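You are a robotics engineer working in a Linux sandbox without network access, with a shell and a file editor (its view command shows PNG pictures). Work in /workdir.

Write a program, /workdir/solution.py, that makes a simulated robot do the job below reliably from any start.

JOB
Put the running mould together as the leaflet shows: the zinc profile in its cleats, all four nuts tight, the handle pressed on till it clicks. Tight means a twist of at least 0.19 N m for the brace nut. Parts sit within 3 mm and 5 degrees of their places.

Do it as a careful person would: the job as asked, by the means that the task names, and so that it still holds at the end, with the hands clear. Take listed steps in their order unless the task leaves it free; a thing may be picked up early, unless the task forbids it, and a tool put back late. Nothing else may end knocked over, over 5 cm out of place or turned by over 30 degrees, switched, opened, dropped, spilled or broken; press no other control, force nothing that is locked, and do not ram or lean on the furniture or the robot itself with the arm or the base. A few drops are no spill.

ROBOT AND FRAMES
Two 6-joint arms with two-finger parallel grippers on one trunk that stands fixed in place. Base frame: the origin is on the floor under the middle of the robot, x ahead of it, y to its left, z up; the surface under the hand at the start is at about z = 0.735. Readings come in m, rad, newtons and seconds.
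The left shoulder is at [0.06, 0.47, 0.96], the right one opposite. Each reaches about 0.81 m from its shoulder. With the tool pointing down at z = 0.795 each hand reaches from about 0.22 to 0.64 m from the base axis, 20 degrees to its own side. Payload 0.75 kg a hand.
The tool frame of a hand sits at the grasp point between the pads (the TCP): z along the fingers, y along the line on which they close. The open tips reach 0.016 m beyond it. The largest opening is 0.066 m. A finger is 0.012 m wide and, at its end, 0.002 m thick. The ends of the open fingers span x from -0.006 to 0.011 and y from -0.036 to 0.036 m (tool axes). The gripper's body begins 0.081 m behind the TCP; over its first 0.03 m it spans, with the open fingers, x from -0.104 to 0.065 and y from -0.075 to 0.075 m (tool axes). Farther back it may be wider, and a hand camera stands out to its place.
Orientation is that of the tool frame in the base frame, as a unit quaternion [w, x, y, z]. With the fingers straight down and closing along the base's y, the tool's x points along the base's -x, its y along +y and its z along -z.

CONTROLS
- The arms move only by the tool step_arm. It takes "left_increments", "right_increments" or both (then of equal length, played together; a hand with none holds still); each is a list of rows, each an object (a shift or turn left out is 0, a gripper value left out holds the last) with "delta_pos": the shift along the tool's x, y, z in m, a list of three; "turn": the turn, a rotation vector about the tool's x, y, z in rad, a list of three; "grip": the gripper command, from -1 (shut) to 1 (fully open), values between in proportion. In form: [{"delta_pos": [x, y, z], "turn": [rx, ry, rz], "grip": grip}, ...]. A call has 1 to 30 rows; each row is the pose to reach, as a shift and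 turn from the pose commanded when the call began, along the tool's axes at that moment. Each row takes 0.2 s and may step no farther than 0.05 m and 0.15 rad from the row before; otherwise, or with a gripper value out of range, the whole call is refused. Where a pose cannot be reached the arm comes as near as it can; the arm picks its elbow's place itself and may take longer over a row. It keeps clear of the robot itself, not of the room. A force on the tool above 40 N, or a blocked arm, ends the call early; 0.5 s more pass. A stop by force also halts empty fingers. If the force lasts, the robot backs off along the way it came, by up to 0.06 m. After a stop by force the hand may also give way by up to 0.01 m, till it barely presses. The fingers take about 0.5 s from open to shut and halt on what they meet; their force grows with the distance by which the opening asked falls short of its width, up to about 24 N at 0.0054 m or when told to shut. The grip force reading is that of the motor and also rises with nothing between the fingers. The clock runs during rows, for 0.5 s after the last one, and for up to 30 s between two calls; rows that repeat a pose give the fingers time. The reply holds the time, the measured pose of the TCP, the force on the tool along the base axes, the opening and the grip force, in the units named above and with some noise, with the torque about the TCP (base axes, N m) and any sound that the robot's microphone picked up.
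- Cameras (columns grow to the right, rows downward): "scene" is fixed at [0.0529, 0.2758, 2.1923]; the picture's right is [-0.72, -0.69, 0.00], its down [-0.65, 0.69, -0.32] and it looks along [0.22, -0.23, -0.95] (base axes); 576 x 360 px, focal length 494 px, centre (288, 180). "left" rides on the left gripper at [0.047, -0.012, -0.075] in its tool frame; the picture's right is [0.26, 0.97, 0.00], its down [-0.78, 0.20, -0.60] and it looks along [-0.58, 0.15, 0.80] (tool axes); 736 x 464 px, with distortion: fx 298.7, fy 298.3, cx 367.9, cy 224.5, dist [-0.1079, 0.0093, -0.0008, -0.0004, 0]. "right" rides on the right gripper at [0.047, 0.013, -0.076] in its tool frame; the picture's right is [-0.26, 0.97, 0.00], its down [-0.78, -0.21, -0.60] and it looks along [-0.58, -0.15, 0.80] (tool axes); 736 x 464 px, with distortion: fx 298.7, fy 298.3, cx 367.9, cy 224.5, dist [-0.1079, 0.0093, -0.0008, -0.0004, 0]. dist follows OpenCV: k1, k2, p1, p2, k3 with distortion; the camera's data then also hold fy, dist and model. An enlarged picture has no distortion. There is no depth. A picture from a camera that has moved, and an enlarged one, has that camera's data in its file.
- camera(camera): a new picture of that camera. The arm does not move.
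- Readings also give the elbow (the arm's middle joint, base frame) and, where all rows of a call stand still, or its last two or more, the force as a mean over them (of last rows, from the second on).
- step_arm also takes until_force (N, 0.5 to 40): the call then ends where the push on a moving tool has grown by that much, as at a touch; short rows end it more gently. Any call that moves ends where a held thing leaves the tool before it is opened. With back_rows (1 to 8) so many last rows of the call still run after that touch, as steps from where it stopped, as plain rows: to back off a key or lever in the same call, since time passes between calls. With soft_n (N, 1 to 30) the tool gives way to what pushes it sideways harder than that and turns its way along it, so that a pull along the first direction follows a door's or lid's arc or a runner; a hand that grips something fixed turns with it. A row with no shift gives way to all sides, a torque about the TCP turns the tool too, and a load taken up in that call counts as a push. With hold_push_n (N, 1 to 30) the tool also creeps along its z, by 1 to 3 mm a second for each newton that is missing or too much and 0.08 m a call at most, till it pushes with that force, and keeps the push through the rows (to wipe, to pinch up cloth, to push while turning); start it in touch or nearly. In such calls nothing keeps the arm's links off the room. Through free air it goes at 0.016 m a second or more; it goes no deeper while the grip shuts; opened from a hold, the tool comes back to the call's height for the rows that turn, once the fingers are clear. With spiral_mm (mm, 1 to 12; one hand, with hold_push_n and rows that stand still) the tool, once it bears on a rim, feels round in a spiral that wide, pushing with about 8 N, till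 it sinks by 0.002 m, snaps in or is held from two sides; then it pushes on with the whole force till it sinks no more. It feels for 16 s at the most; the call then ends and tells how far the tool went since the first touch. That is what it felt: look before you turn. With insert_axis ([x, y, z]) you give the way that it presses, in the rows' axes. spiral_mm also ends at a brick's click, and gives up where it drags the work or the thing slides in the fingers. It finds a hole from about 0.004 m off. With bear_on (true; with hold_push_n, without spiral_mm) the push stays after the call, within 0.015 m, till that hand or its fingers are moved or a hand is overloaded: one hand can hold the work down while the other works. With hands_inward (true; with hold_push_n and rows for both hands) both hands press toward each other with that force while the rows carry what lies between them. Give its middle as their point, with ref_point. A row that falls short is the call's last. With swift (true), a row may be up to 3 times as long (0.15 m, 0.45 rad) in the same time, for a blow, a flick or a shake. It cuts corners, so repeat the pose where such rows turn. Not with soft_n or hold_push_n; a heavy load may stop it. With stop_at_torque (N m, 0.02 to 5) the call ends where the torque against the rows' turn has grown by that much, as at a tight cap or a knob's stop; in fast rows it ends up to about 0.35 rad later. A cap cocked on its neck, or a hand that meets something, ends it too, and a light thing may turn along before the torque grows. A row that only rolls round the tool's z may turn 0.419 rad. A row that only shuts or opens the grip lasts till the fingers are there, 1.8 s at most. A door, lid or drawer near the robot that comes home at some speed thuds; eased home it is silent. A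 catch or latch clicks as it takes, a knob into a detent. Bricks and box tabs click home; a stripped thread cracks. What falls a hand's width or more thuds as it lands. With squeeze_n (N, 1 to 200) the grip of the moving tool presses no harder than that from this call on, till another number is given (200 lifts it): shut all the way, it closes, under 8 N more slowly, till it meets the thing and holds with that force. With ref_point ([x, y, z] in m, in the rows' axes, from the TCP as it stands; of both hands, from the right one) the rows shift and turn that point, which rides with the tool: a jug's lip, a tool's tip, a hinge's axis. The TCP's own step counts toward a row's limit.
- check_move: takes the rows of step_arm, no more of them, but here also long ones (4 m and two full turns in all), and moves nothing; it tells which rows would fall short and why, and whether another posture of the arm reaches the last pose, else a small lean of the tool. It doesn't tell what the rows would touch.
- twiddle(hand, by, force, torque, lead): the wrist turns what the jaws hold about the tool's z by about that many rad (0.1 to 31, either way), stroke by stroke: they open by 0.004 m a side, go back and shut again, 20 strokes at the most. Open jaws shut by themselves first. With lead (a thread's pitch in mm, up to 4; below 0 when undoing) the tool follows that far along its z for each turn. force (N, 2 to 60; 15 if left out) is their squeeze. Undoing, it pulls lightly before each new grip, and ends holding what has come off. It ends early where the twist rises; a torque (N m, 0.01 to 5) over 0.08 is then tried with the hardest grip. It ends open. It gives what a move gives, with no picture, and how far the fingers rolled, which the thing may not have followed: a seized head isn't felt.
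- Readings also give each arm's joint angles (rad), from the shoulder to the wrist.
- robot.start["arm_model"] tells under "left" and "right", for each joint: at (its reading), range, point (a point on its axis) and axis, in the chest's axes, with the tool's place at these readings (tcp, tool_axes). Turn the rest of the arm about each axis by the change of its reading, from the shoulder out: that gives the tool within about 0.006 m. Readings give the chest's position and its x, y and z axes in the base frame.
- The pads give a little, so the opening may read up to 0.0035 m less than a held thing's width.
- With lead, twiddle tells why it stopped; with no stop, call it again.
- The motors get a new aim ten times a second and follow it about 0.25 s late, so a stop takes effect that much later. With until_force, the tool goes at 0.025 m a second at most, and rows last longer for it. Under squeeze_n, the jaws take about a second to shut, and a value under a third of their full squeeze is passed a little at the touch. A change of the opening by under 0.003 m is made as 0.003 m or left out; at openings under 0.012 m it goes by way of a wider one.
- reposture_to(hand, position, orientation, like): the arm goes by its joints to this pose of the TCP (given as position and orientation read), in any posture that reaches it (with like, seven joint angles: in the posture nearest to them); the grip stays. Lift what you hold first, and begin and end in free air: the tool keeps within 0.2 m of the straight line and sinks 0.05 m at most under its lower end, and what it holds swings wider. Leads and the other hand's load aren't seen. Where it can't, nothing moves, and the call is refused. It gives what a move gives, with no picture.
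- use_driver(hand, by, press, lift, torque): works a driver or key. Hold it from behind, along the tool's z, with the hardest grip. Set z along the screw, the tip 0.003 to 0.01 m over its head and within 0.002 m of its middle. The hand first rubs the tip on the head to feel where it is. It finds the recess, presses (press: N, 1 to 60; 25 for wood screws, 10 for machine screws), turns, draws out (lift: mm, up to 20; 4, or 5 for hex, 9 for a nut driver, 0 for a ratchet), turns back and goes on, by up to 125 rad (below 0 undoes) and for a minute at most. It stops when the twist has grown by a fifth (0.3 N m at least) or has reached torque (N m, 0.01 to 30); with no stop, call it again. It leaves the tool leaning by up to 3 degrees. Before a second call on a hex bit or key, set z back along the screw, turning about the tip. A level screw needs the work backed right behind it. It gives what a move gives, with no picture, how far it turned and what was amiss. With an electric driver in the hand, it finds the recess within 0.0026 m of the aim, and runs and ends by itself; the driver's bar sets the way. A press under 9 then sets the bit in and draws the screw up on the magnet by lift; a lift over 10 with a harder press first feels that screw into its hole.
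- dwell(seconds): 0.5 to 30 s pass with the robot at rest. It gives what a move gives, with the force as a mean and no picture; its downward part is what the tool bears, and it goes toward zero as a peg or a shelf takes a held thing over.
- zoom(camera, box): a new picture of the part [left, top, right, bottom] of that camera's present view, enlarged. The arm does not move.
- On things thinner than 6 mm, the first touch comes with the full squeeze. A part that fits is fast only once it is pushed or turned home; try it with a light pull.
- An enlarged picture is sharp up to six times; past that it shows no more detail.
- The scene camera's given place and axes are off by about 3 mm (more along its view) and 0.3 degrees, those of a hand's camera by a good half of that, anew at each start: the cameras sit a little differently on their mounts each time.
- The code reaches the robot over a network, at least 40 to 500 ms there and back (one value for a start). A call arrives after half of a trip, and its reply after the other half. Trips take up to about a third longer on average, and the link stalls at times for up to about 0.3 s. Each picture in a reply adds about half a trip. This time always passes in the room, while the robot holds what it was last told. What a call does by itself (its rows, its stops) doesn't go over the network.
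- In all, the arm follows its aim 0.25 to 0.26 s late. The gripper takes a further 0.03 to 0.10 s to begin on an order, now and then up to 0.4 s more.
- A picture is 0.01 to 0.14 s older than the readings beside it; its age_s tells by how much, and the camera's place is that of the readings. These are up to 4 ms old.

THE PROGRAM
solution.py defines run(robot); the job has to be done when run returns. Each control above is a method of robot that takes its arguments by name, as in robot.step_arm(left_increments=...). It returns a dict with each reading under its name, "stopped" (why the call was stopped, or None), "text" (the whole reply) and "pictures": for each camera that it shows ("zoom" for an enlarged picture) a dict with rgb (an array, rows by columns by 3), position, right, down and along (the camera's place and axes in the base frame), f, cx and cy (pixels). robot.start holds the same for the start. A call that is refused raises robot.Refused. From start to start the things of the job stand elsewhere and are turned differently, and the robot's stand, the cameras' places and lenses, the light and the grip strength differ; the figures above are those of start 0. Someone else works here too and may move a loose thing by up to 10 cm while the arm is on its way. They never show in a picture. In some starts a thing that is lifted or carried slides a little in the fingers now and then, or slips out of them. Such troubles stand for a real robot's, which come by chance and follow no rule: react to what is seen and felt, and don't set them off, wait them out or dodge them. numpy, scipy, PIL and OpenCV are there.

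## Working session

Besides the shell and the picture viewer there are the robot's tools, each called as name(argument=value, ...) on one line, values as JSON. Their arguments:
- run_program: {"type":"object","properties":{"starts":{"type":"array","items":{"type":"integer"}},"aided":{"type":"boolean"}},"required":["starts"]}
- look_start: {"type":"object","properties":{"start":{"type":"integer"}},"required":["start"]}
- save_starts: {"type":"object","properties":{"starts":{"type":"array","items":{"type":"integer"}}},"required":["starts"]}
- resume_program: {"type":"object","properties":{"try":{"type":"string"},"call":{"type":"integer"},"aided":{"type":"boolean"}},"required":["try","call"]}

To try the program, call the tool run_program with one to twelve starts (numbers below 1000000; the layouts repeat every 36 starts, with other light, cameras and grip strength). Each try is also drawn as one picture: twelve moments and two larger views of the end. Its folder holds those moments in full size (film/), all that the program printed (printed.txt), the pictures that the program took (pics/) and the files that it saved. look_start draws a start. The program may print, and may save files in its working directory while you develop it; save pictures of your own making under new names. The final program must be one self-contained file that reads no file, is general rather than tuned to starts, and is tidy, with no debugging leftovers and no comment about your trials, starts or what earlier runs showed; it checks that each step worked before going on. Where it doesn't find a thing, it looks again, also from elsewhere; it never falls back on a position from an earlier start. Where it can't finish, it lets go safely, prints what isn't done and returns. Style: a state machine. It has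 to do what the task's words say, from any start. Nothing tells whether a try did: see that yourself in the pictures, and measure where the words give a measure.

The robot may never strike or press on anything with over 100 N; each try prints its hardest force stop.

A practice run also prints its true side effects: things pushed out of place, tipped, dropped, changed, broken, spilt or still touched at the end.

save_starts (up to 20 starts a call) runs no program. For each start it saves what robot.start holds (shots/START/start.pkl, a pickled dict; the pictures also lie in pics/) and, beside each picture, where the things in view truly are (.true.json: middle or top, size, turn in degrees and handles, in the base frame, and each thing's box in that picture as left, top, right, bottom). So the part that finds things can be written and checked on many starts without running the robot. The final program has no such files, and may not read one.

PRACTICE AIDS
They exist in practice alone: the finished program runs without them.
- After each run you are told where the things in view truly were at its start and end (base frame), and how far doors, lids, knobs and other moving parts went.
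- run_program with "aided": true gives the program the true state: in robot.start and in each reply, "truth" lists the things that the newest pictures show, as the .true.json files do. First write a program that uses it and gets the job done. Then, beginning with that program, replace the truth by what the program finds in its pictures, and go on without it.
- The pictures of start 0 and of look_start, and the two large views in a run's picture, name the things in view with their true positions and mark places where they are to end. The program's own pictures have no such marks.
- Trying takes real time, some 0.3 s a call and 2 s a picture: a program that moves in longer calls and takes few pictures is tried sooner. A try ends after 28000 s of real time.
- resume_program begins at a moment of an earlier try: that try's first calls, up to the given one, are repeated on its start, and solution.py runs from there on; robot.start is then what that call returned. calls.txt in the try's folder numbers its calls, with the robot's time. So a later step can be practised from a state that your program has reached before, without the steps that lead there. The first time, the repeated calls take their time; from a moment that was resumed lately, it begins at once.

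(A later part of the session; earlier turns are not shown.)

```bash
cd /workdir && cat src/h_plans.py
```

```text
# ---------------------------------------------------------------- the leaflet

class Step:
    """A step of the leaflet, in mm: the part's keys go down onto anchors, which lie on other parts.

    The part first meets its seat 'lead' above it, is safely in 'bite' lower, and is let go 'stop' above it.
    It comes down 'bias' to the side, along the seat's x, where a wall is to guide it in.
    """

    def __init__(self, name, part, keys, anchors, lead, bite=4, stop=0, bias=0):
        self.name, self.part, self.keys = name, part, np.array(keys) * MM
        self.bases, self.anchors = [base for base, *_ in anchors], np.array([point for _, *point in anchors]) * MM
        self.lead, self.bite, self.stop, self.bias = np.array([lead, bite, stop, bias]) * MM
        self.turns = np.arange(0, 360, 15 if len(keys) == 1 else 180 if 'brace' in part else 360) * DEG

    def seats(self, scene, mould=None):
        """The poses that the part may end in, as things stand or for one or many other poses of the mould."""
        frames = [scene.named(base).world if mould is None else mould for base in self.bases]
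        anchors = np.array([carry(frame, point) for frame, point in zip(frames, self.anchors)])
        turn = bearing_of(anchors[-1] - anchors[0]) - bearing_of(self.keys[-1] - self.keys[0])
        turns = spin(Z, np.add.outer(turn, self.turns))
        return shift(anchors.mean(0))[..., None, :, :] @ turns @ shift(-self.keys.mean(0))


ZINC_KEYS = [(0, 60, 0), (0, -60, 0)]
ZINC_BACK = Step('the zinc profile in its stand', 'zinc', ZINC_KEYS,
                 [('board', 4.4, -235.7, 0), ('board', 4.4, -355.7, 0)], 18, stop=4)


def leaflet_steps():
    studs = {'far': ('slipper', 100, 0), 'near': ('slipper', -100, 0),
             'middle': ('stock', 0, -100), 'end': ('stock', 0, -158)}
    middle = [(0, 0, 0)]
    steps = [Step('the stock in the slipper\'s groove', 'stock', [(0, 26, 13), (0, -26, 13)],
                  [('slipper', 0, 26, 13), ('slipper', 0, -26, 13)], 10),
             Step('the zinc profile in its cleats', 'zinc', ZINC_KEYS,
                  [('stock', -10.6, -40, 4), ('stock', -10.6, -160, 4)], 80, bite=7, stop=18, bias=-1.2)]
    steps += [Step('a pillar on the %s stud' % name, 'pillar', middle, [studs[name] + (23.6,)], 82)
              for name in ('far', 'near')]
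    steps += [Step('the %s on its studs' % name, name, [(half, 0, 0), (-half, 0, 0)],
                   [studs[end] + (84.3,) for end in ends], 21.3)
              for name, half, ends in (('long brace', 93.5, ('near', 'end')), ('short brace', 70.7, ('far', 'middle')))]
    steps += [Step('a tight nut on the %s stud' % name, 'nut', middle, [place + (94.3,)], 11.3, bite=3, stop=6.3)
              for name, place in studs.items()]
    peg = ('stock', 0, 5.5, 85.2)
    return steps + [Step('the handle pressed on its peg', 'handle', middle, [peg], 10.8, bite=3, stop=3.5)]


# ---------------------------------------------------------------- grasps and plans

# For each kind of part: its width between the pads, and the points that they may close on, the best first.
HOLDS = {'slipper': (50, [(55, 0, 12), (-55, 0, 12), (70, 0, 12), (-70, 0, 12)]),
         'stock': (18, [(0, -64, 70), (0, -76, 72), (0, -88, 74)]),
         'zinc': (2, [(0, -17, 73), (0, 17, 73), (0, -25, 73), (0, 25, 73)]),
         'brace': (22.4, [(x, 0, 7) for x in (0, 15, -15, 35, -35, 55, -55)]),
         'pillar': (22, [(0, 0, 46), (0, 0, 15), (0, 0, 30.5)]),
         'nut': (25.5, [(0, 0, 10.5)]),
         'handle': (30.7, [(0, 0, 30)])}
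# The same for a brace on its edge, for dragging the mould, for standing a toppled part up, and for steadying the mould.
EDGE_HOLD = (10, [(x, 5.5, 5) for x in (0, 15, -15, 35, -35, 55, -55)])
DRAG_HOLDS = {'stock': (18, [(0, 26, 72)]), 'slipper': (50, [(-113, 0, 13)])}
HINGES = {'stock': (6, [(0, -100, 97), (0, -158, 97)]), 'zinc': (26, [(0, 52, 92), (0, 52, 97)])}
STEADY_HOLDS = [('stock', (18, [(0, 28, 66)])), ('stock', (25.7, [(-3.85, -166.5, 55)])),
                ('slipper', DRAG_HOLDS['slipper'])]
TWISTING_HAND = lathe([(0, 120), (400, 120)], 'black', sides=16, backdrop=True)
PRESS_POINTS = {'stock': (0, -20, 84), 'zinc': (0, 20, 79), 'brace': (0, 0, 10), 'pillar': (7, 0, 61),
                'handle': (0, 0, 41)}
RIGHTS_ITSELF = {'nut': 20 * DEG, 'pillar': 6 * DEG, 'handle': 9 * DEG}
LYING = {'nut': 90 * DEG, 'pillar': 90 * DEG, 'handle': 81 * DEG}
# Where the pads may take a part: well in, near the tips, at a corner for low parts, at their very end for flat ones.
PADS = np.array([(2.5, 0, 9), (2.5, 0, 12.5), (6, 0, 13), (2.5, 0, 18.5)]) * MM
LEEWAY = 8 * MM
MOULD = np.array([(x, y, z) for z in (0, 111) for x, y in
                  ((-125, -25), (-125, 25), (-17, 42), (17, 42), (125, 25), (125, -25), (17, -182), (-17, -182))]) * MM
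# The costs of passing a part from hand to hand, of twisting with no hand to steady the mould, and of the impossible.
RELAY, UNSTEADY, HOPELESS = 3.5, 15, 50
Plan = namedtuple('Plan', 'cost arm part grasp width goal index purpose')
FASTEN = Plan(0, None, None, None, 0, None, 0, 'fasten')


def on_edge(part):
    return part.kind == 'brace' and abs(part.world[2, 1]) > np.sin(40 * DEG)


def usual_hold(part):
    return EDGE_HOLD if on_edge(part) else HOLDS[part.kind]


def span(part, hold=None):
    return (hold or usual_hold(part))[0] * MM


def grasps(part, steepest=np.pi, hold=None):
    """Poses of the tool in the part's frame that close level, and the cost of each."""
    points, up = np.array((hold or usual_hold(part))[1]) * MM, part.world[2, :3]
    hinged, side = hold in HINGES.values(), np.sign(up[1]) * on_edge(part)
    if not part.round:
        bearings = np.array([90, -90] if part.kind in ('stock', 'zinc') and not hinged else [0, 180]) * DEG
    elif abs(up[2]) > np.cos(10 * DEG):
        bearings = np.arange(0, 360, 15) * DEG
    else:
        bearings = bearing_of(up) + np.array([0, 180]) * DEG
    pitches = np.arange(-180, 180, 7.5) * DEG
    pitches = pitches[np.abs(pitches) <= steepest]
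    pads = range(4 if hinged else 3 if part.kind in ('nut', 'brace') and len(bearings) == 2 else 2)
    point, pad, bearing, pitch = combinations(range(len(points)), pads, bearings, pitches)
    G = shift(points[point.astype(int)] * (1, side or 1, 1)) @ spin(X, -side * np.pi / 2)
    G = G @ attitude(bearing, pitch) @ shift(-PADS[pad.astype(int)])
    downward = G[:, :3, 2] @ up < -0.2
    return G[downward], (0.1 * point + 0.15 * pad ** 3)[downward]


def swing(part, point, tool):
    """Poses of a toppled part as it swings up about its foot, those of the tool at its point, and which are firm.

    The part turns between the pads at first. The zinc profile is soon held firmly, lifted, and turned with the tool.
    """
    foot, up = carry(part.world, point * (1, 1, 0)), part.world[:3, 2]
    turns = spin(unit(np.cross(up, Z)), np.linspace(0, angle_between(up, Z), 10))
    poses = shift(foot) @ turns @ shift(-foot) @ part.world
    tools = shift(carry(poses, point) - carry(part.world, point)) @ tool
    firm = (poses[:, 2, 2] > 0.45) & (part.kind == 'zinc')
    if firm.any():
        grasp = inv(poses[firm][0]) @ tools[firm][0]
        poses[firm] = shift(np.outer(np.minimum(np.arange(firm.sum()), 2) * 0.015, Z)) @ poses[firm]
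        tools[firm] = poses[firm] @ grasp
    return poses, tools, firm


def distinct(G, cost, features, most):
    """The cheapest grasp for each set of features, the cheapest first."""
    order = np.argsort(cost)
    order = order[np.sort(np.unique(features[order].round(3), axis=0, return_index=True)[1])[:most]]
    return G[order], cost[order]


def envelope(places):
    """A body that holds the finished mould at all these places."""
    return [Solid(carry(np.array(places), MOULD).reshape(-1, 3) / MM, 'wood', True)], pose()


def cheapest(plans):
    return min(filter(None, plans), key=lambda plan: plan.cost, default=None)


class Planner:
    """Chooses where the mould stands, what is moved next, by which arm and in which grasp."""

    def __init__(self, rig, scene, space, eyes):
        self.rig, self.scene, self.space, self.eyes = rig, scene, space, eyes
        self.board, self.slipper, self.stock = (scene.named(name) for name in ('board', 'slipper', 'stock'))
        self.barred, self.shunned, self.holding = [], [], {}

    def loose(self):
        return [part for part in self.scene.parts if part.known and part.kind in HOLDS and not part.step]

    def battens(self):
        return self.board.solids[2:], self.board.world

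    def on_board(self, points, overhang):
        return np.all(np.abs(carry(inv(self.board.world), points)[..., :2]) < BOARD_HALF + overhang, (-1, -2))

    # ------------------------------------------------------------ one move

    @staticmethod
    def strain(arm, T, rise):
        """The cost of working at these poses of the tool and up to rise above them; infinite beyond reach."""
        low = arm.joints_for(T)
        high = arm.joints_for(shift(rise * Z) @ T, low)
        margin, slant = np.minimum(arm.margin(low), arm.margin(high)), angle_between(T[..., :3, 2], -Z)
        cost = 2 * np.maximum(0.2 - margin, 0) + 2.5 * np.maximum(1.25 - high[..., 2], 0) ** 2 + slant + slant ** 2
        return np.where(margin > (-0.03 if arm.load else 0.03), cost, np.inf)

    def ease(self, arm, points, tilts=(0, 15, 30, 42)):
        """The strain of reaching out to these points with each of the tilts."""
        T = shift(points) @ attitude(bearing_of(points - arm.shoulder), np.array(tilts)[:, None] * DEG)
        return self.strain(arm, T, 0.025)

    def squeeze(self, arm, T, width, obstacles):
        """The cost of the room that the hand has at these poses of the tool; infinite if there is too little."""
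        room = self.space.room(arm, arm.joints_for(T), width, obstacles, far=0.012)
        for shunned in self.shunned if len(T) else []:
            room[norm(offset(T, shunned) / sigmas(30, 20)) < 1] = -1
        return np.where(room > (-1.5 if arm.load else 1.2) * MM, 120 * np.maximum(5 * MM - room, 0), np.inf)

    def confirm(self, plan):
        """Asks the robot about a plan that takes the hand near its body. Poses that it would not go to are shunned."""
        arm, places = plan.arm, [] if plan.part.held else [plan.part.world]
        places += [] if plan.purpose in ('raise', 'hold') else [plan.goal]
        for T in np.array(places) @ plan.grasp:
            q = arm.joints_for(shift(-2 * MM * Z) @ T)
            if hand_room(T[None], OPEN, [TRUNK])[0] < 0.03:
                high = self.space.raised(arm, q, 0.12)
                if not arm.permits(np.r_[np.linspace(arm.aim, high, 20), np.linspace(high, q, 10)]):
                    self.shunned.append(T)
                    return False
        return True

    def picks(self, arm, part, obstacles, hold=None):
        """The grasps by which the arm holds the part or can pick it up, and their costs."""
        if part.held or arm.load:
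            count = int(arm.load is part)
            return inv(part.local)[None][:count], np.zeros(count)
        G, cost = grasps(part, hold=hold)
        cost = cost + self.strain(arm, part.world @ G, 0.035) + part.fumbled * self.scene.random.uniform(size=len(G))
        some = np.argsort(cost)[:min(np.isfinite(cost).sum(), 400)]
        G, cost = G[some], cost[some]
        cost += self.squeeze(arm, part.world @ G, min(span(part, hold) + 2 * LEEWAY, OPEN), obstacles)
        return G[np.isfinite(cost)], cost[np.isfinite(cost)]

    def pickable(self, part, obstacles, slant=np.pi):
        """Whether a hand can pick the part up in a grasp that is within this slant of the part's own vertical."""
        arms = sorted(self.rig.arms, key=lambda arm: norm(part.centre - arm.shoulder))
        return any(np.any(-self.picks(arm, part, obstacles)[0][:, 2, 2] >= np.cos(slant)) for arm in arms)

    def inward(self, points):
        """The level directions from these points to the nearer shoulder."""
        shoulders = np.where(points[..., 1:2] > 0, self.rig.left.shoulder, self.rig.right.shoulder)
        return unit((shoulders - points) * (1, 1, 0))

    def landing(self, arm, part, G, cost, goals, rise, purpose, obstacles):
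        """The best of the goals for the part, together with the best of the grasps, or None."""
        T = goals @ G[:, None]
        cost = cost + self.strain(arm, T, rise)
        order = np.argsort(cost, axis=None)[:min(np.isfinite(cost).sum(), 1500)]
        best, width = None, arm.width if part.held and part.kind in HINGES else span(part)
        for first in range(0, len(order), 30):
            rows, columns = np.unravel_index(order[first:first + 30], cost.shape)
            if best and cost[rows[0], columns[0]] > best.cost - 0.05:
                break
            total = cost[rows, columns] + self.squeeze(arm, T[rows, columns], width + 10 * MM, obstacles)
            k = total.argmin()
            if total[k] < (best.cost if best else np.inf):
                best = Plan(total[k], arm, part, G[rows[k]], span(part), goals[columns[k]], columns[k], purpose)
        return best

    def carriage(self, part, goals, rise, purpose, ghosts=()):
        """The best plan that takes the part to one of the goals in one go, or None. Ghosts are obstacles to come."""
        hold = DRAG_HOLDS[part.kind] if purpose == 'slide' else None
        obstacles, plans = self.space.obstacles([self.slipper] + self.slipper.riders if hold else [part]), []
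        for arm in self.rig.arms:
            G, cost = self.picks(arm, part, self.space.obstacles() + list(ghosts), hold)
            if len(G):
                plans.append(self.landing(arm, part, G, cost[:, None], goals, rise, purpose, obstacles))
        return cheapest(plans)

    def fitting(self, part, step, mould=None, ghosts=()):
        """The best plan that takes the part straight to its seat."""
        goals = shift(step.stop * Z) @ step.seats(self.scene, mould)
        return None if on_edge(part) else self.carriage(part, goals, step.lead - step.stop + 0.01, 'fit', ghosts)

    def raising(self, part):
        """The best plan that takes a toppled part by its top and swings it upright, or None."""
        (width, points), plans = HINGES[part.kind], []
        for arm in self.rig.arms:
            G, cost = self.picks(arm, part, self.space.obstacles(), HINGES[part.kind])
            for k in np.argsort(cost)[:40]:
                point = min(np.array(points) * MM, key=lambda point: norm(point - G[k, :3, 3]))
                T = swing(part, point, part.world @ G[k])[1]
                extra = self.strain(arm, T, 0.02) + self.squeeze(arm, T, width * MM, self.space.obstacles([part]))
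                extra[-1] += 3 * angle_between(T[-1, :3, 2], -Z) ** 2 * (part.kind == 'zinc')
                total = cost[k] + extra[:-1].max() + extra[-1]
                plans.append(Plan(total, arm, part, G[k], width * MM, point, 0, 'raise'))
        return cheapest(plan for plan in plans if np.isfinite(plan.cost))
< truncated lines 267-325 >
...ort(self.rig.other(arm), step, places), UNSTEADY)
                efforts.append(cost)
                continue
            G, cost = self.picks(arm, part, self.space.obstacles([other for other in self.loose() if other.round]))
            if on_edge(part):
                return np.zeros(len(places))
            if part.kind == 'brace':
                relayed = grasps(part, 31 * DEG)[0]
                G, cost = np.concatenate([G, relayed]), np.r_[cost, np.full(len(relayed), RELAY)]
            if len(G):
                G, cost = distinct(G, cost, G[:, :3, :3].reshape(-1, 9), 40)
                efforts.append((cost + self.strain(arm, seats[:, :, None] @ G, step.lead + 0.01)).min((1, 2)))
        tried = [norm(places[:, :3, 3] - place) < 0.03 for other, place in self.barred if other is step]
        return np.min(efforts, 0) + 10 * sum(tried)

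    def stations(self, steps, immovable):
        """Where the mould is to stand for each of the steps, so that all are in easy reach with few moves.

        The bare slipper can be lifted to any place; once the stock is in, the mould is only slid along the board.
        """
        bare, here = not self.stock.step, carry(inv(self.board.world), self.slipper.place)
        x, y = combinations(np.r_[here[0], np.arange(-0.083, 0.04, 0.02) if bare else []],
                            np.r_[here[1], np.arange(-0.2, 0.225, 0.015)])
        places = pose((self.board if bare else self.slipper).world[:3, :3], carry(self.board.world, np.c_[x, y, 0 * x]))
        places[0] = self.slipper.world
        loose = [part for part in self.loose() if part is not self.slipper and not part.held]
        fixed = [self.battens()] + [part.body for part in loose if not part.round or part in immovable]

        def room(points):
            return gaps(carry(inv(places), points), [envelope([pose()])])

        free = room(np.concatenate([carry(T, skin(solids, 25)) for solids, T in fixed])) > (9 if bare else 4) * MM
        free &= self.on_board(carry(places, MOULD), 0.03 if bare else 0.06)
        free &= gaps(carry(places, MOULD), [TRUNK]) > (0.02 if bare else 0.01)
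        crowding = np.where(free, sum(0.5 * (room(part.centre[None]) < 0.025) for part in loose if part.round), np.inf)

        def moves(part, hold):
            G = grasps(part, 46 * DEG, hold)[0]
            G = G[G[:, 1, 2] < 0.2][::2]
            strains = np.concatenate([self.strain(arm, places @ G[:, None], 0.035) for arm in self.rig.arms])
            return crowding + 0.5 * np.min([np.add.outer(strain, strain) for strain in strains], 0)

        stretch = np.sum(~free[1:] & (x[:, None] == x[1:]) & (y[:, None] > y[1:]) & (y[1:] != y[0]), 1)
        possible = (x[:, None] == x) & (stretch[:, None] == stretch) & (np.abs(y[:, None] - y) > 0.012)
        slides = np.where(possible, 2 + moves(self.stock, DRAG_HOLDS['stock']), np.inf)
        np.fill_diagonal(slides, 0)
        slides = np.array([(row[:, None] + slides).min(0) for row in slides])
        value, choices = np.zeros(len(places)), []
        for step in reversed(steps):
            transit = slides
            if step.part == 'stock':
                transit = 0.5 + 2 * self.slipper.ferried + moves(self.slipper, (50, HOLDS['slipper'][1][:2]))
                np.fill_diagonal(transit, crowding)
            total = transit + value + self.effort(step, places)
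            value, choices = total.min(1), [total.argmin(1)] + choices
        return [places[k] for k in itertools.accumulate(choices, lambda k, choice: choice[k], initial=0)][1:]

    # ------------------------------------------------------------ setting parts down on the way

    def ferry(self, part, uses, keep_off):
        """A plan that stands the part on a free spot from which it can be fitted, or at least picked up again.

        The uses are the steps that it may serve for, each with the pose that the mould will then have.
        """
        ghosts = [envelope([mould for _, mould in uses])]
        bodies = [self.battens(), *keep_off] + self.space.obstacles([part, self.board])
        spots = combinations(np.arange(-0.16, 0.17, 0.02), np.arange(-0.43, 0.44, 0.02), [0]).T
        spots = carry(self.board.world, spots)
        spots = spots[gaps(spots[:, None] + 5 * MM * Z, bodies) > 0.035]
        if part.world[2, 2] > 0.98 and not part.held:
            spots = spots[norm(spots - part.place) > 0.04]
        reach = {arm: self.ease(arm, spots + 0.02 * Z) for arm in self.rig.arms}
        seats = np.array([step.seats(self.scene, mould)[0, :3, 3] + (step.lead + 0.02) * Z for step, mould in uses])
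        onward = np.min([(reach[arm][:, :, None] + self.ease(arm, seats)[:, None]).min(0) for arm in self.rig.arms], 0)
        onward = np.minimum(onward, 6).mean(1) + 2 * (1 - gaps(spots[:, None], ghosts + keep_off[1:], far=0.12) / 0.12)
        picks = {arm: self.picks(arm, part, self.space.obstacles()) for arm in self.rig.arms}
        start, fallback = (part.parent, part.local), None
        for _ in range(6):
            plan = cheapest(self.staging(arm, part, *picks[arm], spots, onward, reach[arm].min(0), bodies, uses[0])
                            for arm in self.rig.arms)
            if plan is None:
                break
            part.parent, part.local = None, self.eyes.settled(part, plan.goal)
            direct = any(self.fitting(part, step, mould, ghosts) for step, mould in uses)
            if not direct and not fallback and self.pickable(part, self.space.obstacles() + ghosts, 50 * DEG):
                fallback = plan
            part.parent, part.local = start
            if direct:
                return plan
            onward[norm((spots - carry(plan.goal, part.middle))[:, :2]) < 0.05] = np.inf
        return fallback

    def handover(self, part, poses, step, mould):
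        """The least strain of taking a long part from each of these poses to its seat; it depends on its heading."""
        G, cost = grasps(part, 46 * DEG)
        cost[hand_room(poses[0] @ G, span(part), [self.board.body]) < 1.7 * MM] = np.inf
        G, cost = distinct(G, cost, G[:, :3, :3].reshape(-1, 9), 40)
        seats = step.seats(self.scene, mould)[:, None] @ G
        return np.min([cost + self.strain(arm, poses[:, None] @ G, 0.035) + self.strain(arm, seats, step.lead).min(0)
                       for arm in self.rig.arms], (0, 2))

    def staging(self, arm, part, G, cost, spots, onward, reach, bodies, use):
        """The arm's best plan for setting the part down on one of the spots.

        A round part is to stand upright or, failing that, to lie with its top towards the robot.
        A brace that is on its edge is leant so far that it falls flat.
        """
        some = np.argsort(onward + reach)[:np.isfinite(onward + reach).sum()]
        if not len(G) or not len(some):
            return None
        count = 10 if part.round else 60
        some = np.r_[some[:count], some[count::len(some) // 12 + 1]]
        G, cost = distinct(G, cost, np.c_[G[:, 2], np.abs(G[:, 2, 0])], 40)
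        up, tilts = part.world[2, :3], [44 * DEG, 136 * DEG] if on_edge(part) else [0]
        up = np.sign(up) * Y if on_edge(part) else up
        if part.round and up[2] < np.cos(10 * DEG):
            tilts = np.r_[np.array([0, 0.5, 1]) * RIGHTS_ITSELF[part.kind], LYING[part.kind]]
        spot, turn, tilt = combinations(some, np.arange(0, 360, 20) * DEG, tilts)
        spot = spot.astype(int)
        goals = shift(spots[spot]) @ spin(Z, turn) @ spin(unit(np.cross(up, Z) + 1e-9 * X), tilt) @ shift(-part.middle)
        goals = self.eyes.rested(part, goals)
        points = carry(goals, skin(part.solids, 20))
        clear = (gaps(points, bodies) > 0.015) & self.on_board(points, 0 if part.round else 0.02)
        awkward = np.where(tilt < 1, 1.5 * tilt, RELAY + angle_between(goals[:, :3, 2], self.inward(spots[spot])))
        if on_edge(part):
            awkward[:] = 0
        elif not part.round and clear.any():
            awkward[clear] = np.minimum(self.handover(part, goals[clear], *use), 8)
        cost = cost[:, None] + (onward[spot] + awkward)[clear]
        return self.landing(arm, part, G, cost, goals[clear], 0.025, 'ferry', self.space.obstacles([part]))

    # ------------------------------------------------------------ what comes next

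    def next_move(self, steps, seated):
        """The plan for getting on with the first of these steps, whose part may be on its seat already, or None."""
        for part in self.loose():
            axis = part.world[:3, 2]
            if part.kind == 'pillar' and axis @ self.inward(part.centre) < -0.2 and abs(axis[2]) < 0.2:
                part.local = end_for_end(part, part.local)  # either end may be its top
        part = self.scene.named(steps[0].part)
        if part.kind in HINGES and part.world[2, 2] < np.cos(25 * DEG):
            return self.unblock([part], self.raising, [(step, self.slipper.world) for step in steps])
        immovable = []
        for _ in range(5):
            if sum(step is steps[0] for step, _ in self.barred) > 4:
                break
            uses = list(zip(steps, self.stations(steps, immovable)))
            station, stuck = uses[0][1], len(immovable)
            moved = np.any(station != self.slipper.world)
            plan = self.make_room(uses, immovable) if moved or not self.stock.step else None
            if not plan and len(immovable) > stuck:
                continue
            plan = plan or (self.move_mould(uses) if moved else FASTEN if seated else self.advance(uses))
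            if plan:
                return plan
            self.barred.append((steps[0], station[:3, 3]))
        return None

    def onward(self, part, steps):
        """A plan for a part that is in the hand already: to its seat if it can go there, or else out of the hand."""
        barred = any(step is steps[0] and norm(place - self.slipper.place) < 0.01 for step, place in self.barred)
        plan = self.fitting(part, steps[0]) if part.name == steps[0].part and not (barred or part.askew) else None
        return plan or self.put_away(part, steps)

    def put_away(self, part, steps):
        if part.kind == 'zinc':
            plan = self.fitting(part, ZINC_BACK)
            return plan and plan._replace(purpose='back')
        if part is self.slipper:
            x, y = combinations(np.arange(-0.05, 0.02, 0.02), np.arange(-0.1, 0.16, 0.02))
            return self.lift_slipper(self.board.world @ shift(np.c_[x, y, 0 * x]))
        return self.shelve(part, [(step, self.slipper.world) for step in steps])

    def sweep(self, uses):
        return envelope([mould for _, mould in uses] + ([self.slipper.world] if self.stock.step else []))

    def shelve(self, part, uses, apart_from=()):
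        """A plan that sets the part down where the mould will leave it alone."""
        own = [use for use in uses if use[0].part == part.name]
        if part.ferried >= 4 and not part.held:
            return None
        due = own[0] is uses[0]
        sweep = self.sweep(uses[:1] if due and not part.round else uses)
        return self.ferry(part, own[:1] if due else own, [sweep, *apart_from])

    def make_room(self, uses, immovable):
        """A plan for a small part that lies in the mould's way, or that the mould would put out of reach."""
        for part in self.loose():
            if part.round and part not in immovable:
                ghost = envelope([mould for step, mould in uses if step.part == part.name])
                in_the_way = gaps(carry(part.world, part.corners)[None], [self.sweep(uses)])[0] < 8 * MM
                near = gaps(part.centre[None, None], [ghost], far=0.2)[0] < 0.15
                if in_the_way or (near and not self.pickable(part, self.space.obstacles() + [ghost])):
                    plan = self.shelve(part, uses)
                    if plan:
                        return plan
                    if in_the_way:
                        immovable.append(part)
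        return None

    def unblock(self, parts, attempt, uses):
        """The plan that the attempt gives for one of the parts, or one that takes away a small part that hinders it."""
        plan = cheapest(attempt(part) for part in parts)
        for part, other in itertools.product(parts, self.loose()):
            near = norm(other.centre - part.centre) < part.radius + 0.19
            if not plan and near and other.round and other not in parts:
                other.known = False
                hinders = attempt(part)
                other.known = True
                plan = hinders and self.shelve(other, uses, [part.body])
        return plan

    def lift_slipper(self, goals):
        room = gaps(carry(goals, skin(self.slipper.solids, 15)), self.space.obstacles([self.board, self.slipper]))
        return self.carriage(self.slipper, goals[room > 6 * MM], 0.025, 'ferry')

    def move_mould(self, uses):
        """A plan that takes the mould to its next station or, if no hand can do that in one go, part of the way."""
        station, bare = uses[0][1], not self.stock.step
        way = station[:3, 3] - self.slipper.place

        def attempt(part, short=np.zeros(3)):
            if bare:
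                return self.lift_slipper(shift([-short]) @ station)
            return self.carriage(part, shift([way - short]) @ part.world, 0.025, 'slide')

        part = self.slipper if bare else self.stock
        plan = self.unblock([part], attempt, uses)
        shares = combinations((0, 0.3, 0.6) if bare else [0], (0, 0.25, 0.5, 0.7), [0]).T
        for short in sorted(way * shares, key=norm)[1:]:
            if not plan and norm(way - short) > 0.04 and not (bare and self.slipper.ferried > 2):
                plan = attempt(part, short)
        return plan or (bare and self.drag_slipper(way @ part.world[:3, 0]))

    def drag_slipper(self, length):
        """A plan that drags the bare slipper lengthwise by its end, for where no hand can lift it."""
        slipper = self.slipper
        way = slipper.world @ shift(np.outer(np.linspace(0, length, 6), X))
        room = gaps(carry(way, skin(slipper.solids, 15)), self.space.obstacles([self.board, slipper]))
        return abs(length) > 0.015 and room[1:].min() > 4 * MM and self.carriage(slipper, way[-1:], 0.025, 'slide')

    def advance(self, uses):
        """A plan that fits the next part; or brings it nearer; or takes away what is in the way of either."""
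        step = uses[0][0]
        seats = carry(step.seats(self.scene)[0], step.keys)
        for part in self.loose():
            if part.round and norm(part.centre - seats).min() < part.radius + 0.012:
                return self.shelve(part, uses)
        parts = [part for part in self.loose() if part.name == step.part]

        def attempt(part):
            return self.fitting(part, step) or (part.kind not in ('stock', 'zinc') and self.shelve(part, uses))

        return cheapest(self.fitting(part, step) for part in parts) or self.unblock(parts, attempt, uses)
```

run_program(starts=[180,204,182,211,212,214,185,192,193,198,188,215], aided=false)

```text
start 180: the program ran to its end; ended at 1787 s after 1277 calls; force stops 0; side effects: none; picture: runs/054_start180/film.png
truly, at the start (base frame, m): stock middle [0.486, -0.36, 0.797], turned -90.0 degrees; zinc profile middle [0.406, -0.335, 0.795], turned -90.0 degrees; pillar middle [0.566, 0.154, 0.774], turned 8.0 degrees; long brace middle [0.495, 0.26, 0.757], turned -89.0 degrees; pillar middle [0.286, 0.266, 0.774], turned -19.0 degrees; short brace middle [0.435, 0.26, 0.757], turned -92.0 degrees; brace nut middle [0.335, 0.403, 0.752], turned 45.0 degrees; brace nut middle [0.435, 0.391, 0.752], turned -119.0 degrees; brace nut middle [0.491, -0.201, 0.752], turned -119.0 degrees; brace nut middle [0.231, -0.48, 0.752], turned 125.0 degrees; red handle middle [0.358, -0.35, 0.758], turned 2.0 degrees; slipper middle [0.395, 0.03, 0.797], turned -90.0 degrees; running mould work board middle [0.4, -0.04, 0.749], turned -90.0 degrees; leaflet middle [0.742, -0.078, 0.868], turned -93.0 degrees
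truly, at the end (base frame, m): stock middle [0.325, 0.015, 0.797], turned -91.0 degrees; zinc profile middle [0.317, -0.015, 0.8], turned -91.0 degrees; pillar middle [0.231, 0.089, 0.799], turned 47.0 degrees; long brace middle [0.279, 0.007, 0.834], turned 120.0 degrees; pillar middle [0.43, 0.082, 0.799], turned -143.0 degrees; short brace middle [0.378, 0.033, 0.834], turned -137.0 degrees; brace nut middle [0.43, 0.081, 0.847], turned 111.0 degrees; brace nut middle [0.231, 0.089, 0.847], turned 79.0 degrees; brace nut middle [0.328, -0.015, 0.847], turned 130.0 degrees; brace nut middle [0.326, -0.073, 0.847], turned 96.0 degrees; red handle middle [0.33, 0.09, 0.85], turned 123.0 degrees
Setback in pick: the nut is not where it was
Setback in pick: the fingers did not get hold of the nut
The running mould is together.

start 204: the program ran to its end; ended at 1809 s after 1388 calls; force stops 0; side effects: none; picture: runs/054_start204/film.png
truly, at the start (base frame, m): stock middle [0.436, -0.31, 0.797], turned -90.0 degrees; zinc profile middle [0.356, -0.285, 0.795], turned -90.0 degrees; pillar middle [0.309, 0.459, 0.774], turned -72.0 degrees; long brace middle [0.445, 0.31, 0.757], turned -89.0 degrees; pillar middle [0.496, 0.311, 0.774], turned -131.0 degrees; short brace middle [0.385, 0.31, 0.757], turned -92.0 degrees; brace nut middle [0.238, 0.188, 0.752], turned 125.0 degrees; brace nut middle [0.324, 0.177, 0.752], turned 116.0 degrees; brace nut middle [0.31, -0.308, 0.752], turned -35.0 degrees; brace nut middle [0.2, -0.224, 0.752], turned -57.0 degrees; red handle middle [0.314, -0.153, 0.758], turned -134.0 degrees; running mould work board middle [0.35, 0.01, 0.749], turned -90.0 degrees; slipper middle [0.345,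 0.08, 0.797], turned -90.0 degrees; leaflet middle [0.709, 0.098, 0.868], turned -93.0 degrees
truly, at the end (base frame, m): stock middle [0.323, 0.006, 0.797], turned -99.0 degrees; zinc profile middle [0.311, -0.023, 0.8], turned -99.0 degrees; pillar middle [0.437, 0.058, 0.799], turned 136.0 degrees; long brace middle [0.277, 0.003, 0.834], turned -67.0 degrees; pillar middle [0.24, 0.09, 0.799], turned -150.0 degrees; short brace middle [0.378, 0.016, 0.834], turned 36.0 degrees; brace nut middle [0.239, 0.09, 0.847], turned 99.0 degrees; brace nut middle [0.437, 0.058, 0.847], turned 5.0 degrees; brace nut middle [0.322, -0.024, 0.847], turned -78.0 degrees; brace nut middle [0.313, -0.082, 0.847], turned 130.0 degrees; red handle middle [0.339, 0.079, 0.85], turned 165.0 degrees
The running mould is together.

start 182: the program ran to its end; ended at 1930 s after 1442 calls; force stops 0; side effects: none; picture: runs/054_start182/film.png
truly, at the start (base frame, m): stock middle [0.486, -0.21, 0.797], turned -90.0 degrees; zinc profile middle [0.406, -0.185, 0.795], turned -90.0 degrees; pillar middle [0.288, 0.243, 0.774], turned -34.0 degrees; long brace middle [0.495, 0.41, 0.757], turned -89.0 degrees; pillar middle [0.545, 0.383, 0.774], turned -79.0 degrees; short brace middle [0.435, 0.41, 0.757], turned -92.0 degrees; brace nut middle [0.233, 0.231, 0.752], turned 64.0 degrees; brace nut middle [0.261, 0.086, 0.752], turned 92.0 degrees; brace nut middle [0.316, -0.096, 0.752], turned 157.0 degrees; brace nut middle [0.324, -0.018, 0.752], turned 96.0 degrees; red handle middle [0.404, -0.055, 0.758], turned 170.0 degrees; slipper middle [0.395, 0.18, 0.797], turned -90.0 degrees; running mould work board middle [0.4, 0.11, 0.749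], turned -90.0 degrees; leaflet middle [0.714, 0.167, 0.868], turned -96.0 degrees
truly, at the end (base frame, m): stock middle [0.324, 0.003, 0.797], turned -94.0 degrees; zinc profile middle [0.315, -0.026, 0.8], turned -94.0 degrees; pillar middle [0.234, 0.079, 0.799], turned -24.0 degrees; long brace middle [0.278, -0.003, 0.834], turned -62.0 degrees; pillar middle [0.433, 0.065, 0.799], turned -174.0 degrees; short brace middle [0.378, 0.018, 0.834], turned 41.0 degrees; brace nut middle [0.322, -0.085, 0.847], turned 180.0 degrees; brace nut middle [0.233, 0.08, 0.847], turned 141.0 degrees; brace nut middle [0.326, -0.027, 0.847], turned -138.0 degrees; brace nut middle [0.432, 0.066, 0.847], turned 31.0 degrees; red handle middle [0.333, 0.078, 0.85], turned 96.0 degrees
The running mould is together.

start 211: the program ran to its end; ended at 2553 s after 1508 calls; force stops 0; side effects: none; picture: runs/054_start211/film.png
truly, at the start (base frame, m): stock middle [0.586, -0.31, 0.797], turned -90.0 degrees; zinc profile middle [0.506, -0.285, 0.795], turned -90.0 degrees; pillar middle [0.358, 0.227, 0.774], turned 103.0 degrees; long brace middle [0.595, 0.31, 0.757], turned -89.0 degrees; pillar middle [0.369, 0.021, 0.774], turned 28.0 degrees; short brace middle [0.535, 0.31, 0.757], turned -92.0 degrees; brace nut middle [0.312, 0.145, 0.747], turned 144.0 degrees; brace nut middle [0.421, 0.194, 0.752], turned -7.0 degrees; brace nut middle [0.466, -0.129, 0.752], turned 147.0 degrees; brace nut middle [0.447, -0.429, 0.752], turned -17.0 degrees; red handle middle [0.396, -0.132, 0.758], turned -132.0 degrees; slipper middle [0.495, 0.08, 0.797], turned -90.0 degrees; running mould work board middle [0.5, 0.01, 0.749], turned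 -90.0 degrees
truly, at the end (base frame, m): stock middle [0.404, -0.025, 0.797], turned -89.0 degrees; zinc profile middle [0.398, -0.056, 0.8], turned -89.0 degrees; pillar middle [0.308, 0.044, 0.799], turned 102.0 degrees; long brace middle [0.359, -0.035, 0.834], turned 122.0 degrees; pillar middle [0.506, 0.045, 0.799], turned -19.0 degrees; short brace middle [0.457, -0.005, 0.834], turned 46.0 degrees; brace nut middle [0.409, -0.113, 0.847], turned -168.0 degrees; brace nut middle [0.507, 0.045, 0.847], turned -122.0 degrees; brace nut middle [0.307, 0.044, 0.847], turned -109.0 degrees; brace nut middle [0.408, -0.055, 0.847], turned 123.0 degrees; red handle middle [0.407, 0.05, 0.85], turned -58.0 degrees
Setback in pick: the nut is not where it was
The running mould is together.

start 212: the program ran to its end; ended at 2251 s after 1477 calls; force stops 0; side effects: none; picture: runs/054_start212/film.png
truly, at the start (base frame, m): stock middle [0.536, -0.36, 0.797], turned -90.0 degrees; zinc profile middle [0.456, -0.335, 0.795], turned -90.0 degrees; pillar middle [0.341, 0.458, 0.745], turned -3.0 degrees; long brace middle [0.545, 0.26, 0.757], turned -89.0 degrees; pillar middle [0.322, -0.029, 0.774], turned 12.0 degrees; short brace middle [0.485, 0.26, 0.757], turned -92.0 degrees; brace nut middle [0.303, 0.372, 0.752], turned -147.0 degrees; brace nut middle [0.351, 0.185, 0.752], turned 102.0 degrees; brace nut middle [0.435, -0.231, 0.752], turned -180.0 degrees; brace nut middle [0.652, -0.347, 0.747], turned -82.0 degrees; red handle middle [0.406, -0.377, 0.758], turned 117.0 degrees; slipper middle [0.445, 0.03, 0.797], turned -90.0 degrees; running mould work board middle [0.45, -0.04, 0.749], turned -90.0 degrees
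truly, at the end (base frame, m): stock middle [0.352, 0.019, 0.797], turned -90.0 degrees; zinc profile middle [0.345, -0.011, 0.8], turned -90.0 degrees; pillar middle [0.257, 0.09, 0.799], turned -37.0 degrees; long brace middle [0.306, 0.01, 0.834], turned 121.0 degrees; pillar middle [0.455, 0.087, 0.799], turned -101.0 degrees; short brace middle [0.405, 0.038, 0.834], turned 45.0 degrees; brace nut middle [0.256, 0.09, 0.847], turned -174.0 degrees; brace nut middle [0.456, 0.087, 0.847], turned 65.0 degrees; brace nut middle [0.356, -0.011, 0.847], turned 132.0 degrees; brace nut middle [0.356, -0.069, 0.847], turned 73.0 degrees; red handle middle [0.356, 0.094, 0.85], turned 123.0 degrees
The running mould is together.

start 214: the program ran to its end; ended at 1911 s after 1376 calls; force stops 0; side effects: none; picture: runs/054_start214/film.png
truly, at the start (base frame, m): stock middle [0.436, -0.31, 0.797], turned -90.0 degrees; zinc profile middle [0.356, -0.285, 0.795], turned -90.0 degrees; pillar middle [0.239, 0.23, 0.774], turned -23.0 degrees; long brace middle [0.445, 0.31, 0.757], turned -89.0 degrees; pillar middle [0.277, 0.377, 0.774], turned -170.0 degrees; short brace middle [0.385, 0.31, 0.757], turned -92.0 degrees; brace nut middle [0.522, 0.369, 0.752], turned -37.0 degrees; brace nut middle [0.529, 0.314, 0.752], turned -122.0 degrees; brace nut middle [0.307, -0.332, 0.752], turned 135.0 degrees; brace nut middle [0.209, -0.323, 0.752], turned -41.0 degrees; red handle middle [0.268, -0.148, 0.758], turned -69.0 degrees; slipper middle [0.345, 0.08, 0.797], turned -90.0 degrees; running mould work board middle [0.35, 0.01, 0.749], turned -90.0 degrees; leaflet middle [0.692, 0.018, 0.868], turned -89.0 degrees
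truly, at the end (base frame, m): stock middle [0.326, 0.009, 0.797], turned -92.0 degrees; zinc profile middle [0.318, -0.02, 0.8], turned -92.0 degrees; pillar middle [0.431, 0.075, 0.799], turned 97.0 degrees; long brace middle [0.281, 0.002, 0.834], turned -60.0 degrees; pillar middle [0.233, 0.085, 0.799], turned -174.0 degrees; short brace middle [0.38, 0.027, 0.834], turned 43.0 degrees; brace nut middle [0.432, 0.075, 0.847], turned 12.0 degrees; brace nut middle [0.232, 0.084, 0.847], turned -157.0 degrees; brace nut middle [0.329, -0.021, 0.847], turned -110.0 degrees; brace nut middle [0.327, -0.079, 0.847], turned -63.0 degrees; red handle middle [0.333, 0.084, 0.85], turned 148.0 degrees
The running mould is together.

start 185: the program ran to its end; ended at 2645 s after 1561 calls; force stops 0; side effects: none; picture: runs/054_start185/film.png
truly, at the start (base frame, m): stock middle [0.636, -0.21, 0.797], turned -90.0 degrees; zinc profile middle [0.556, -0.185, 0.795], turned -90.0 degrees; pillar middle [0.43, 0.286, 0.774], turned 123.0 degrees; long brace middle [0.645, 0.41, 0.757], turned -89.0 degrees; pillar middle [0.532, 0.276, 0.774], turned -36.0 degrees; short brace middle [0.585, 0.41, 0.757], turned -92.0 degrees; brace nut middle [0.361, 0.225, 0.747], turned -154.0 degrees; brace nut middle [0.478, 0.503, 0.752], turned 39.0 degrees; brace nut middle [0.517, -0.105, 0.752], turned 58.0 degrees; red handle middle [0.456, -0.145, 0.758], turned -105.0 degrees; slipper middle [0.545, 0.18, 0.797], turned -90.0 degrees; running mould work board middle [0.55, 0.11, 0.749], turned -90.0 degrees
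truly, at the end (base frame, m): stock middle [0.45, 0.09, 0.797], turned -93.0 degrees; zinc profile middle [0.441, 0.06, 0.8], turned -93.0 degrees; pillar middle [0.558, 0.153, 0.799], turned -33.0 degrees; long brace middle [0.404, 0.084, 0.834], turned 118.0 degrees; pillar middle [0.359, 0.166, 0.799], turned -42.0 degrees; short brace middle [0.505, 0.107, 0.834], turned 41.0 degrees; brace nut middle [0.358, 0.167, 0.847], turned 0.0 degrees; brace nut middle [0.558, 0.152, 0.847], turned 28.0 degrees; brace nut middle [0.452, 0.06, 0.847], turned 122.0 degrees; brace nut middle [0.449, 0.002, 0.847], turned 114.0 degrees; red handle middle [0.458, 0.165, 0.85], turned 103.0 degrees
Setback in pick: the nut is not where it was
Setback in slide: the mould does not slide to its place
Setback in slide: the mould does not slide to its place
Setback in slide: the mould does not slide to its place
The running mould is together.

start 192: the program ran to its end; ended at 1925 s after 1280 calls; force stops 0; side effects: none; picture: runs/054_start192/film.png
truly, at the start (base frame, m): stock middle [0.586, -0.26, 0.797], turned -90.0 degrees; zinc profile middle [0.506, -0.235, 0.795], turned -90.0 degrees; pillar middle [0.387, 0.193, 0.774], turned 167.0 degrees; long brace middle [0.595, 0.36, 0.757], turned -89.0 degrees; pillar middle [0.412, 0.431, 0.774], turned -76.0 degrees; short brace middle [0.535, 0.36, 0.757], turned -92.0 degrees; brace nut middle [0.462, 0.502, 0.752], turned 40.0 degrees; brace nut middle [0.368, 0.068, 0.752], turned -170.0 degrees; brace nut middle [0.463, -0.159, 0.752], turned 63.0 degrees; brace nut middle [0.649, -0.287, 0.752], turned 178.0 degrees; red handle middle [0.449, -0.073, 0.758], turned -17.0 degrees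; running mould work board middle [0.5, 0.06, 0.749], turned -90.0 degrees; slipper middle [0.495, 0.13, 0.797], turned -90.0 degrees
truly, at the end (base frame, m): stock middle [0.417, -0.131, 0.797], turned -91.0 degrees; zinc profile middle [0.41, -0.16, 0.8], turned -91.0 degrees; pillar middle [0.323, -0.059, 0.798], turned 53.0 degrees; long brace middle [0.371, -0.14, 0.834], turned -59.0 degrees; pillar middle [0.523, -0.063, 0.799], turned 169.0 degrees; short brace middle [0.472, -0.113, 0.834], turned -136.0 degrees; brace nut middle [0.523, -0.062, 0.847], turned 103.0 degrees; brace nut middle [0.463, 0.392, 0.752], turned 19.0 degrees; brace nut middle [0.323, -0.06, 0.847], turned 160.0 degrees; brace nut middle [0.421, -0.161, 0.847], turned 179.0 degrees; red handle middle [0.66, -0.373, 0.764], turned 149.0 degrees
Setback in fit: the nut slipped out of the fingers
There is no way to get on with a tight nut on the end stud
Not done: a tight nut on the end stud

start 193: the program ran to its end; ended at 2226 s after 1440 calls; force stops 0; side effects: none; picture: runs/054_start193/film.png
truly, at the start (base frame, m): stock middle [0.586, -0.26, 0.797], turned -90.0 degrees; zinc profile middle [0.506, -0.235, 0.795], turned -90.0 degrees; pillar middle [0.673, 0.357, 0.774], turned -72.0 degrees; long brace middle [0.595, 0.36, 0.757], turned -89.0 degrees; pillar middle [0.648, 0.283, 0.774], turned 78.0 degrees; short brace middle [0.535, 0.36, 0.757], turned -92.0 degrees; brace nut middle [0.487, 0.441, 0.752], turned 131.0 degrees; brace nut middle [0.418, 0.189, 0.752], turned 37.0 degrees; brace nut middle [0.542, -0.31, 0.752], turned 174.0 degrees; brace nut middle [0.406, -0.359, 0.752], turned -170.0 degrees; red handle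 middle [0.473, -0.073, 0.758], turned -70.0 degrees; running mould work board middle [0.5, 0.06, 0.749], turned -90.0 degrees; slipper middle [0.495, 0.13, 0.797], turned -90.0 degrees
truly, at the end (base frame, m): stock middle [0.419, -0.019, 0.797], turned -92.0 degrees; zinc profile middle [0.411, -0.048, 0.8], turned -92.0 degrees; pillar middle [0.325, 0.053, 0.799], turned 136.0 degrees; long brace middle [0.373, -0.027, 0.834], turned 120.0 degrees; pillar middle [0.525, 0.047, 0.799], turned 7.0 degrees; short brace middle [0.473, -0.001, 0.834], turned -136.0 degrees; brace nut middle [0.525, 0.048, 0.847], turned 40.0 degrees; brace nut middle [0.326, 0.054, 0.847], turned 9.0 degrees; brace nut middle [0.421, -0.107, 0.847], turned -177.0 degrees; brace nut middle [0.422, -0.049, 0.847], turned 61.0 degrees; red handle middle [0.425, 0.056, 0.85], turned -167.0 degrees
The running mould is together.

start 198: the program ran to its end; ended at 2177 s after 1364 calls; force stops 0; side effects: none; picture: runs/054_start198/film.png
truly, at the start (base frame, m): stock middle [0.536, -0.41, 0.797], turned -90.0 degrees; zinc profile middle [0.456, -0.385, 0.795], turned -90.0 degrees; pillar middle [0.34, 0.129, 0.774], turned 80.0 degrees; long brace middle [0.545, 0.21, 0.757], turned -89.0 degrees; pillar middle [0.499, -0.134, 0.774], turned -26.0 degrees; short brace middle [0.485, 0.21, 0.757], turned -92.0 degrees; brace nut middle [0.623, 0.148, 0.752], turned -40.0 degrees; brace nut middle [0.281, 0.08, 0.752], turned 46.0 degrees; brace nut middle [0.484, -0.247, 0.752], turned 28.0 degrees; brace nut middle [0.645, -0.353, 0.747], turned 98.0 degrees; red handle middle [0.398, -0.27, 0.758], turned 58.0 degrees; slipper middle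 [0.445, -0.02, 0.797], turned -90.0 degrees; running mould work board middle [0.45, -0.09, 0.749], turned -90.0 degrees
truly, at the end (base frame, m): stock middle [0.351, 0.023, 0.797], turned -93.0 degrees; zinc profile middle [0.343, -0.007, 0.8], turned -93.0 degrees; pillar middle [0.458, 0.087, 0.799], turned -146.0 degrees; long brace middle [0.305, 0.015, 0.834], turned 119.0 degrees; pillar middle [0.259, 0.097, 0.799], turned 37.0 degrees; short brace middle [0.405, 0.039, 0.834], turned 42.0 degrees; brace nut middle [0.353, -0.007, 0.847], turned -66.0 degrees; brace nut middle [0.459, 0.087, 0.847], turned 175.0 degrees; brace nut middle [0.259, 0.097, 0.847], turned -86.0 degrees; brace nut middle [0.35, -0.065, 0.847], turned -112.0 degrees; red handle middle [0.359, 0.097, 0.85], turned 130.0 degrees
Setback in fit: the nut slipped out of the fingers
The running mould is together.

start 188: the program ran to its end; ended at 1616 s after 1292 calls; force stops 0; side effects: none; picture: runs/054_start188/film.png
truly, at the start (base frame, m): stock middle [0.486, -0.36, 0.797], turned -90.0 degrees; zinc profile middle [0.406, -0.335, 0.795], turned -90.0 degrees; pillar middle [0.229, 0.331, 0.774], turned -166.0 degrees; long brace middle [0.495, 0.26, 0.757], turned -89.0 degrees; pillar middle [0.623, 0.205, 0.745], turned 87.0 degrees; short brace middle [0.435, 0.26, 0.757], turned -92.0 degrees; brace nut middle [0.52, 0.105, 0.752], turned 162.0 degrees; brace nut middle [0.353, 0.385, 0.752], turned -63.0 degrees; brace nut middle [0.368, -0.224, 0.752], turned -46.0 degrees; brace nut middle [0.27, -0.181, 0.752], turned 18.0 degrees; red handle middle [0.449, -0.172, 0.758], turned 20.0 degrees; slipper middle [0.395, 0.03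, 0.797], turned -90.0 degrees; running mould work board middle [0.4, -0.04, 0.749], turned -90.0 degrees
truly, at the end (base frame, m): stock middle [0.326, 0.023, 0.797], turned -94.0 degrees; zinc profile middle [0.318, -0.006, 0.8], turned -94.0 degrees; pillar middle [0.434, 0.087, 0.799], turned 6.0 degrees; long brace middle [0.279, 0.016, 0.834], turned -62.0 degrees; pillar middle [0.236, 0.099, 0.799], turned -133.0 degrees; short brace middle [0.381, 0.04, 0.834], turned -138.0 degrees; brace nut middle [0.324, -0.065, 0.847], turned 150.0 degrees; brace nut middle [0.435, 0.086, 0.847], turned -19.0 degrees; brace nut middle [0.328, -0.007, 0.847], turned 177.0 degrees; brace nut middle [0.235, 0.099, 0.847], turned -49.0 degrees; red handle middle [0.335, 0.098, 0.85], turned 120.0 degrees
The running mould is together.

start 215: the program ran to its end; ended at 2188 s after 1557 calls; force stops 0; side effects: none; picture: runs/054_start215/film.png
truly, at the start (base frame, m): stock middle [0.586, -0.36, 0.797], turned -90.0 degrees; zinc profile middle [0.506, -0.335, 0.795], turned -90.0 degrees; pillar middle [0.408, 0.313, 0.774], turned 38.0 degrees; long brace middle [0.595, 0.26, 0.757], turned -89.0 degrees; pillar middle [0.346, 0.179, 0.774], turned 12.0 degrees; short brace middle [0.535, 0.26, 0.757], turned -92.0 degrees; brace nut middle [0.33, 0.059, 0.752], turned -116.0 degrees; brace nut middle [0.696, 0.24, 0.747], turned 94.0 degrees; brace nut middle [0.539, -0.315, 0.752], turned -54.0 degrees; brace nut middle [0.459, -0.122, 0.752], turned 49.0 degrees; red handle middle [0.605, -0.212, 0.758], turned 38.0 degrees; running mould work board middle [0.5, -0.04, 0.749], turned -90.0 degrees; slipper middle [0.495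, 0.03, 0.797], turned -90.0 degrees
truly, at the end (base frame, m): stock middle [0.41, -0.029, 0.797], turned -92.0 degrees; zinc profile middle [0.402, -0.059, 0.8], turned -92.0 degrees; pillar middle [0.517, 0.036, 0.799], turned -115.0 degrees; long brace middle [0.364, -0.037, 0.834], turned 120.0 degrees; pillar middle [0.317, 0.044, 0.799], turned -116.0 degrees; short brace middle [0.464, -0.013, 0.834], turned 43.0 degrees; brace nut middle [0.517, 0.036, 0.847], turned -79.0 degrees; brace nut middle [0.411, -0.117, 0.847], turned 14.0 degrees; brace nut middle [0.413, -0.059, 0.847], turned -41.0 degrees; brace nut middle [0.317, 0.044, 0.847], turned 148.0 degrees; red handle middle [0.417, 0.046, 0.85], turned 162.0 degrees
Setback in pick: the nut is not where it was
The running mould is together.
```

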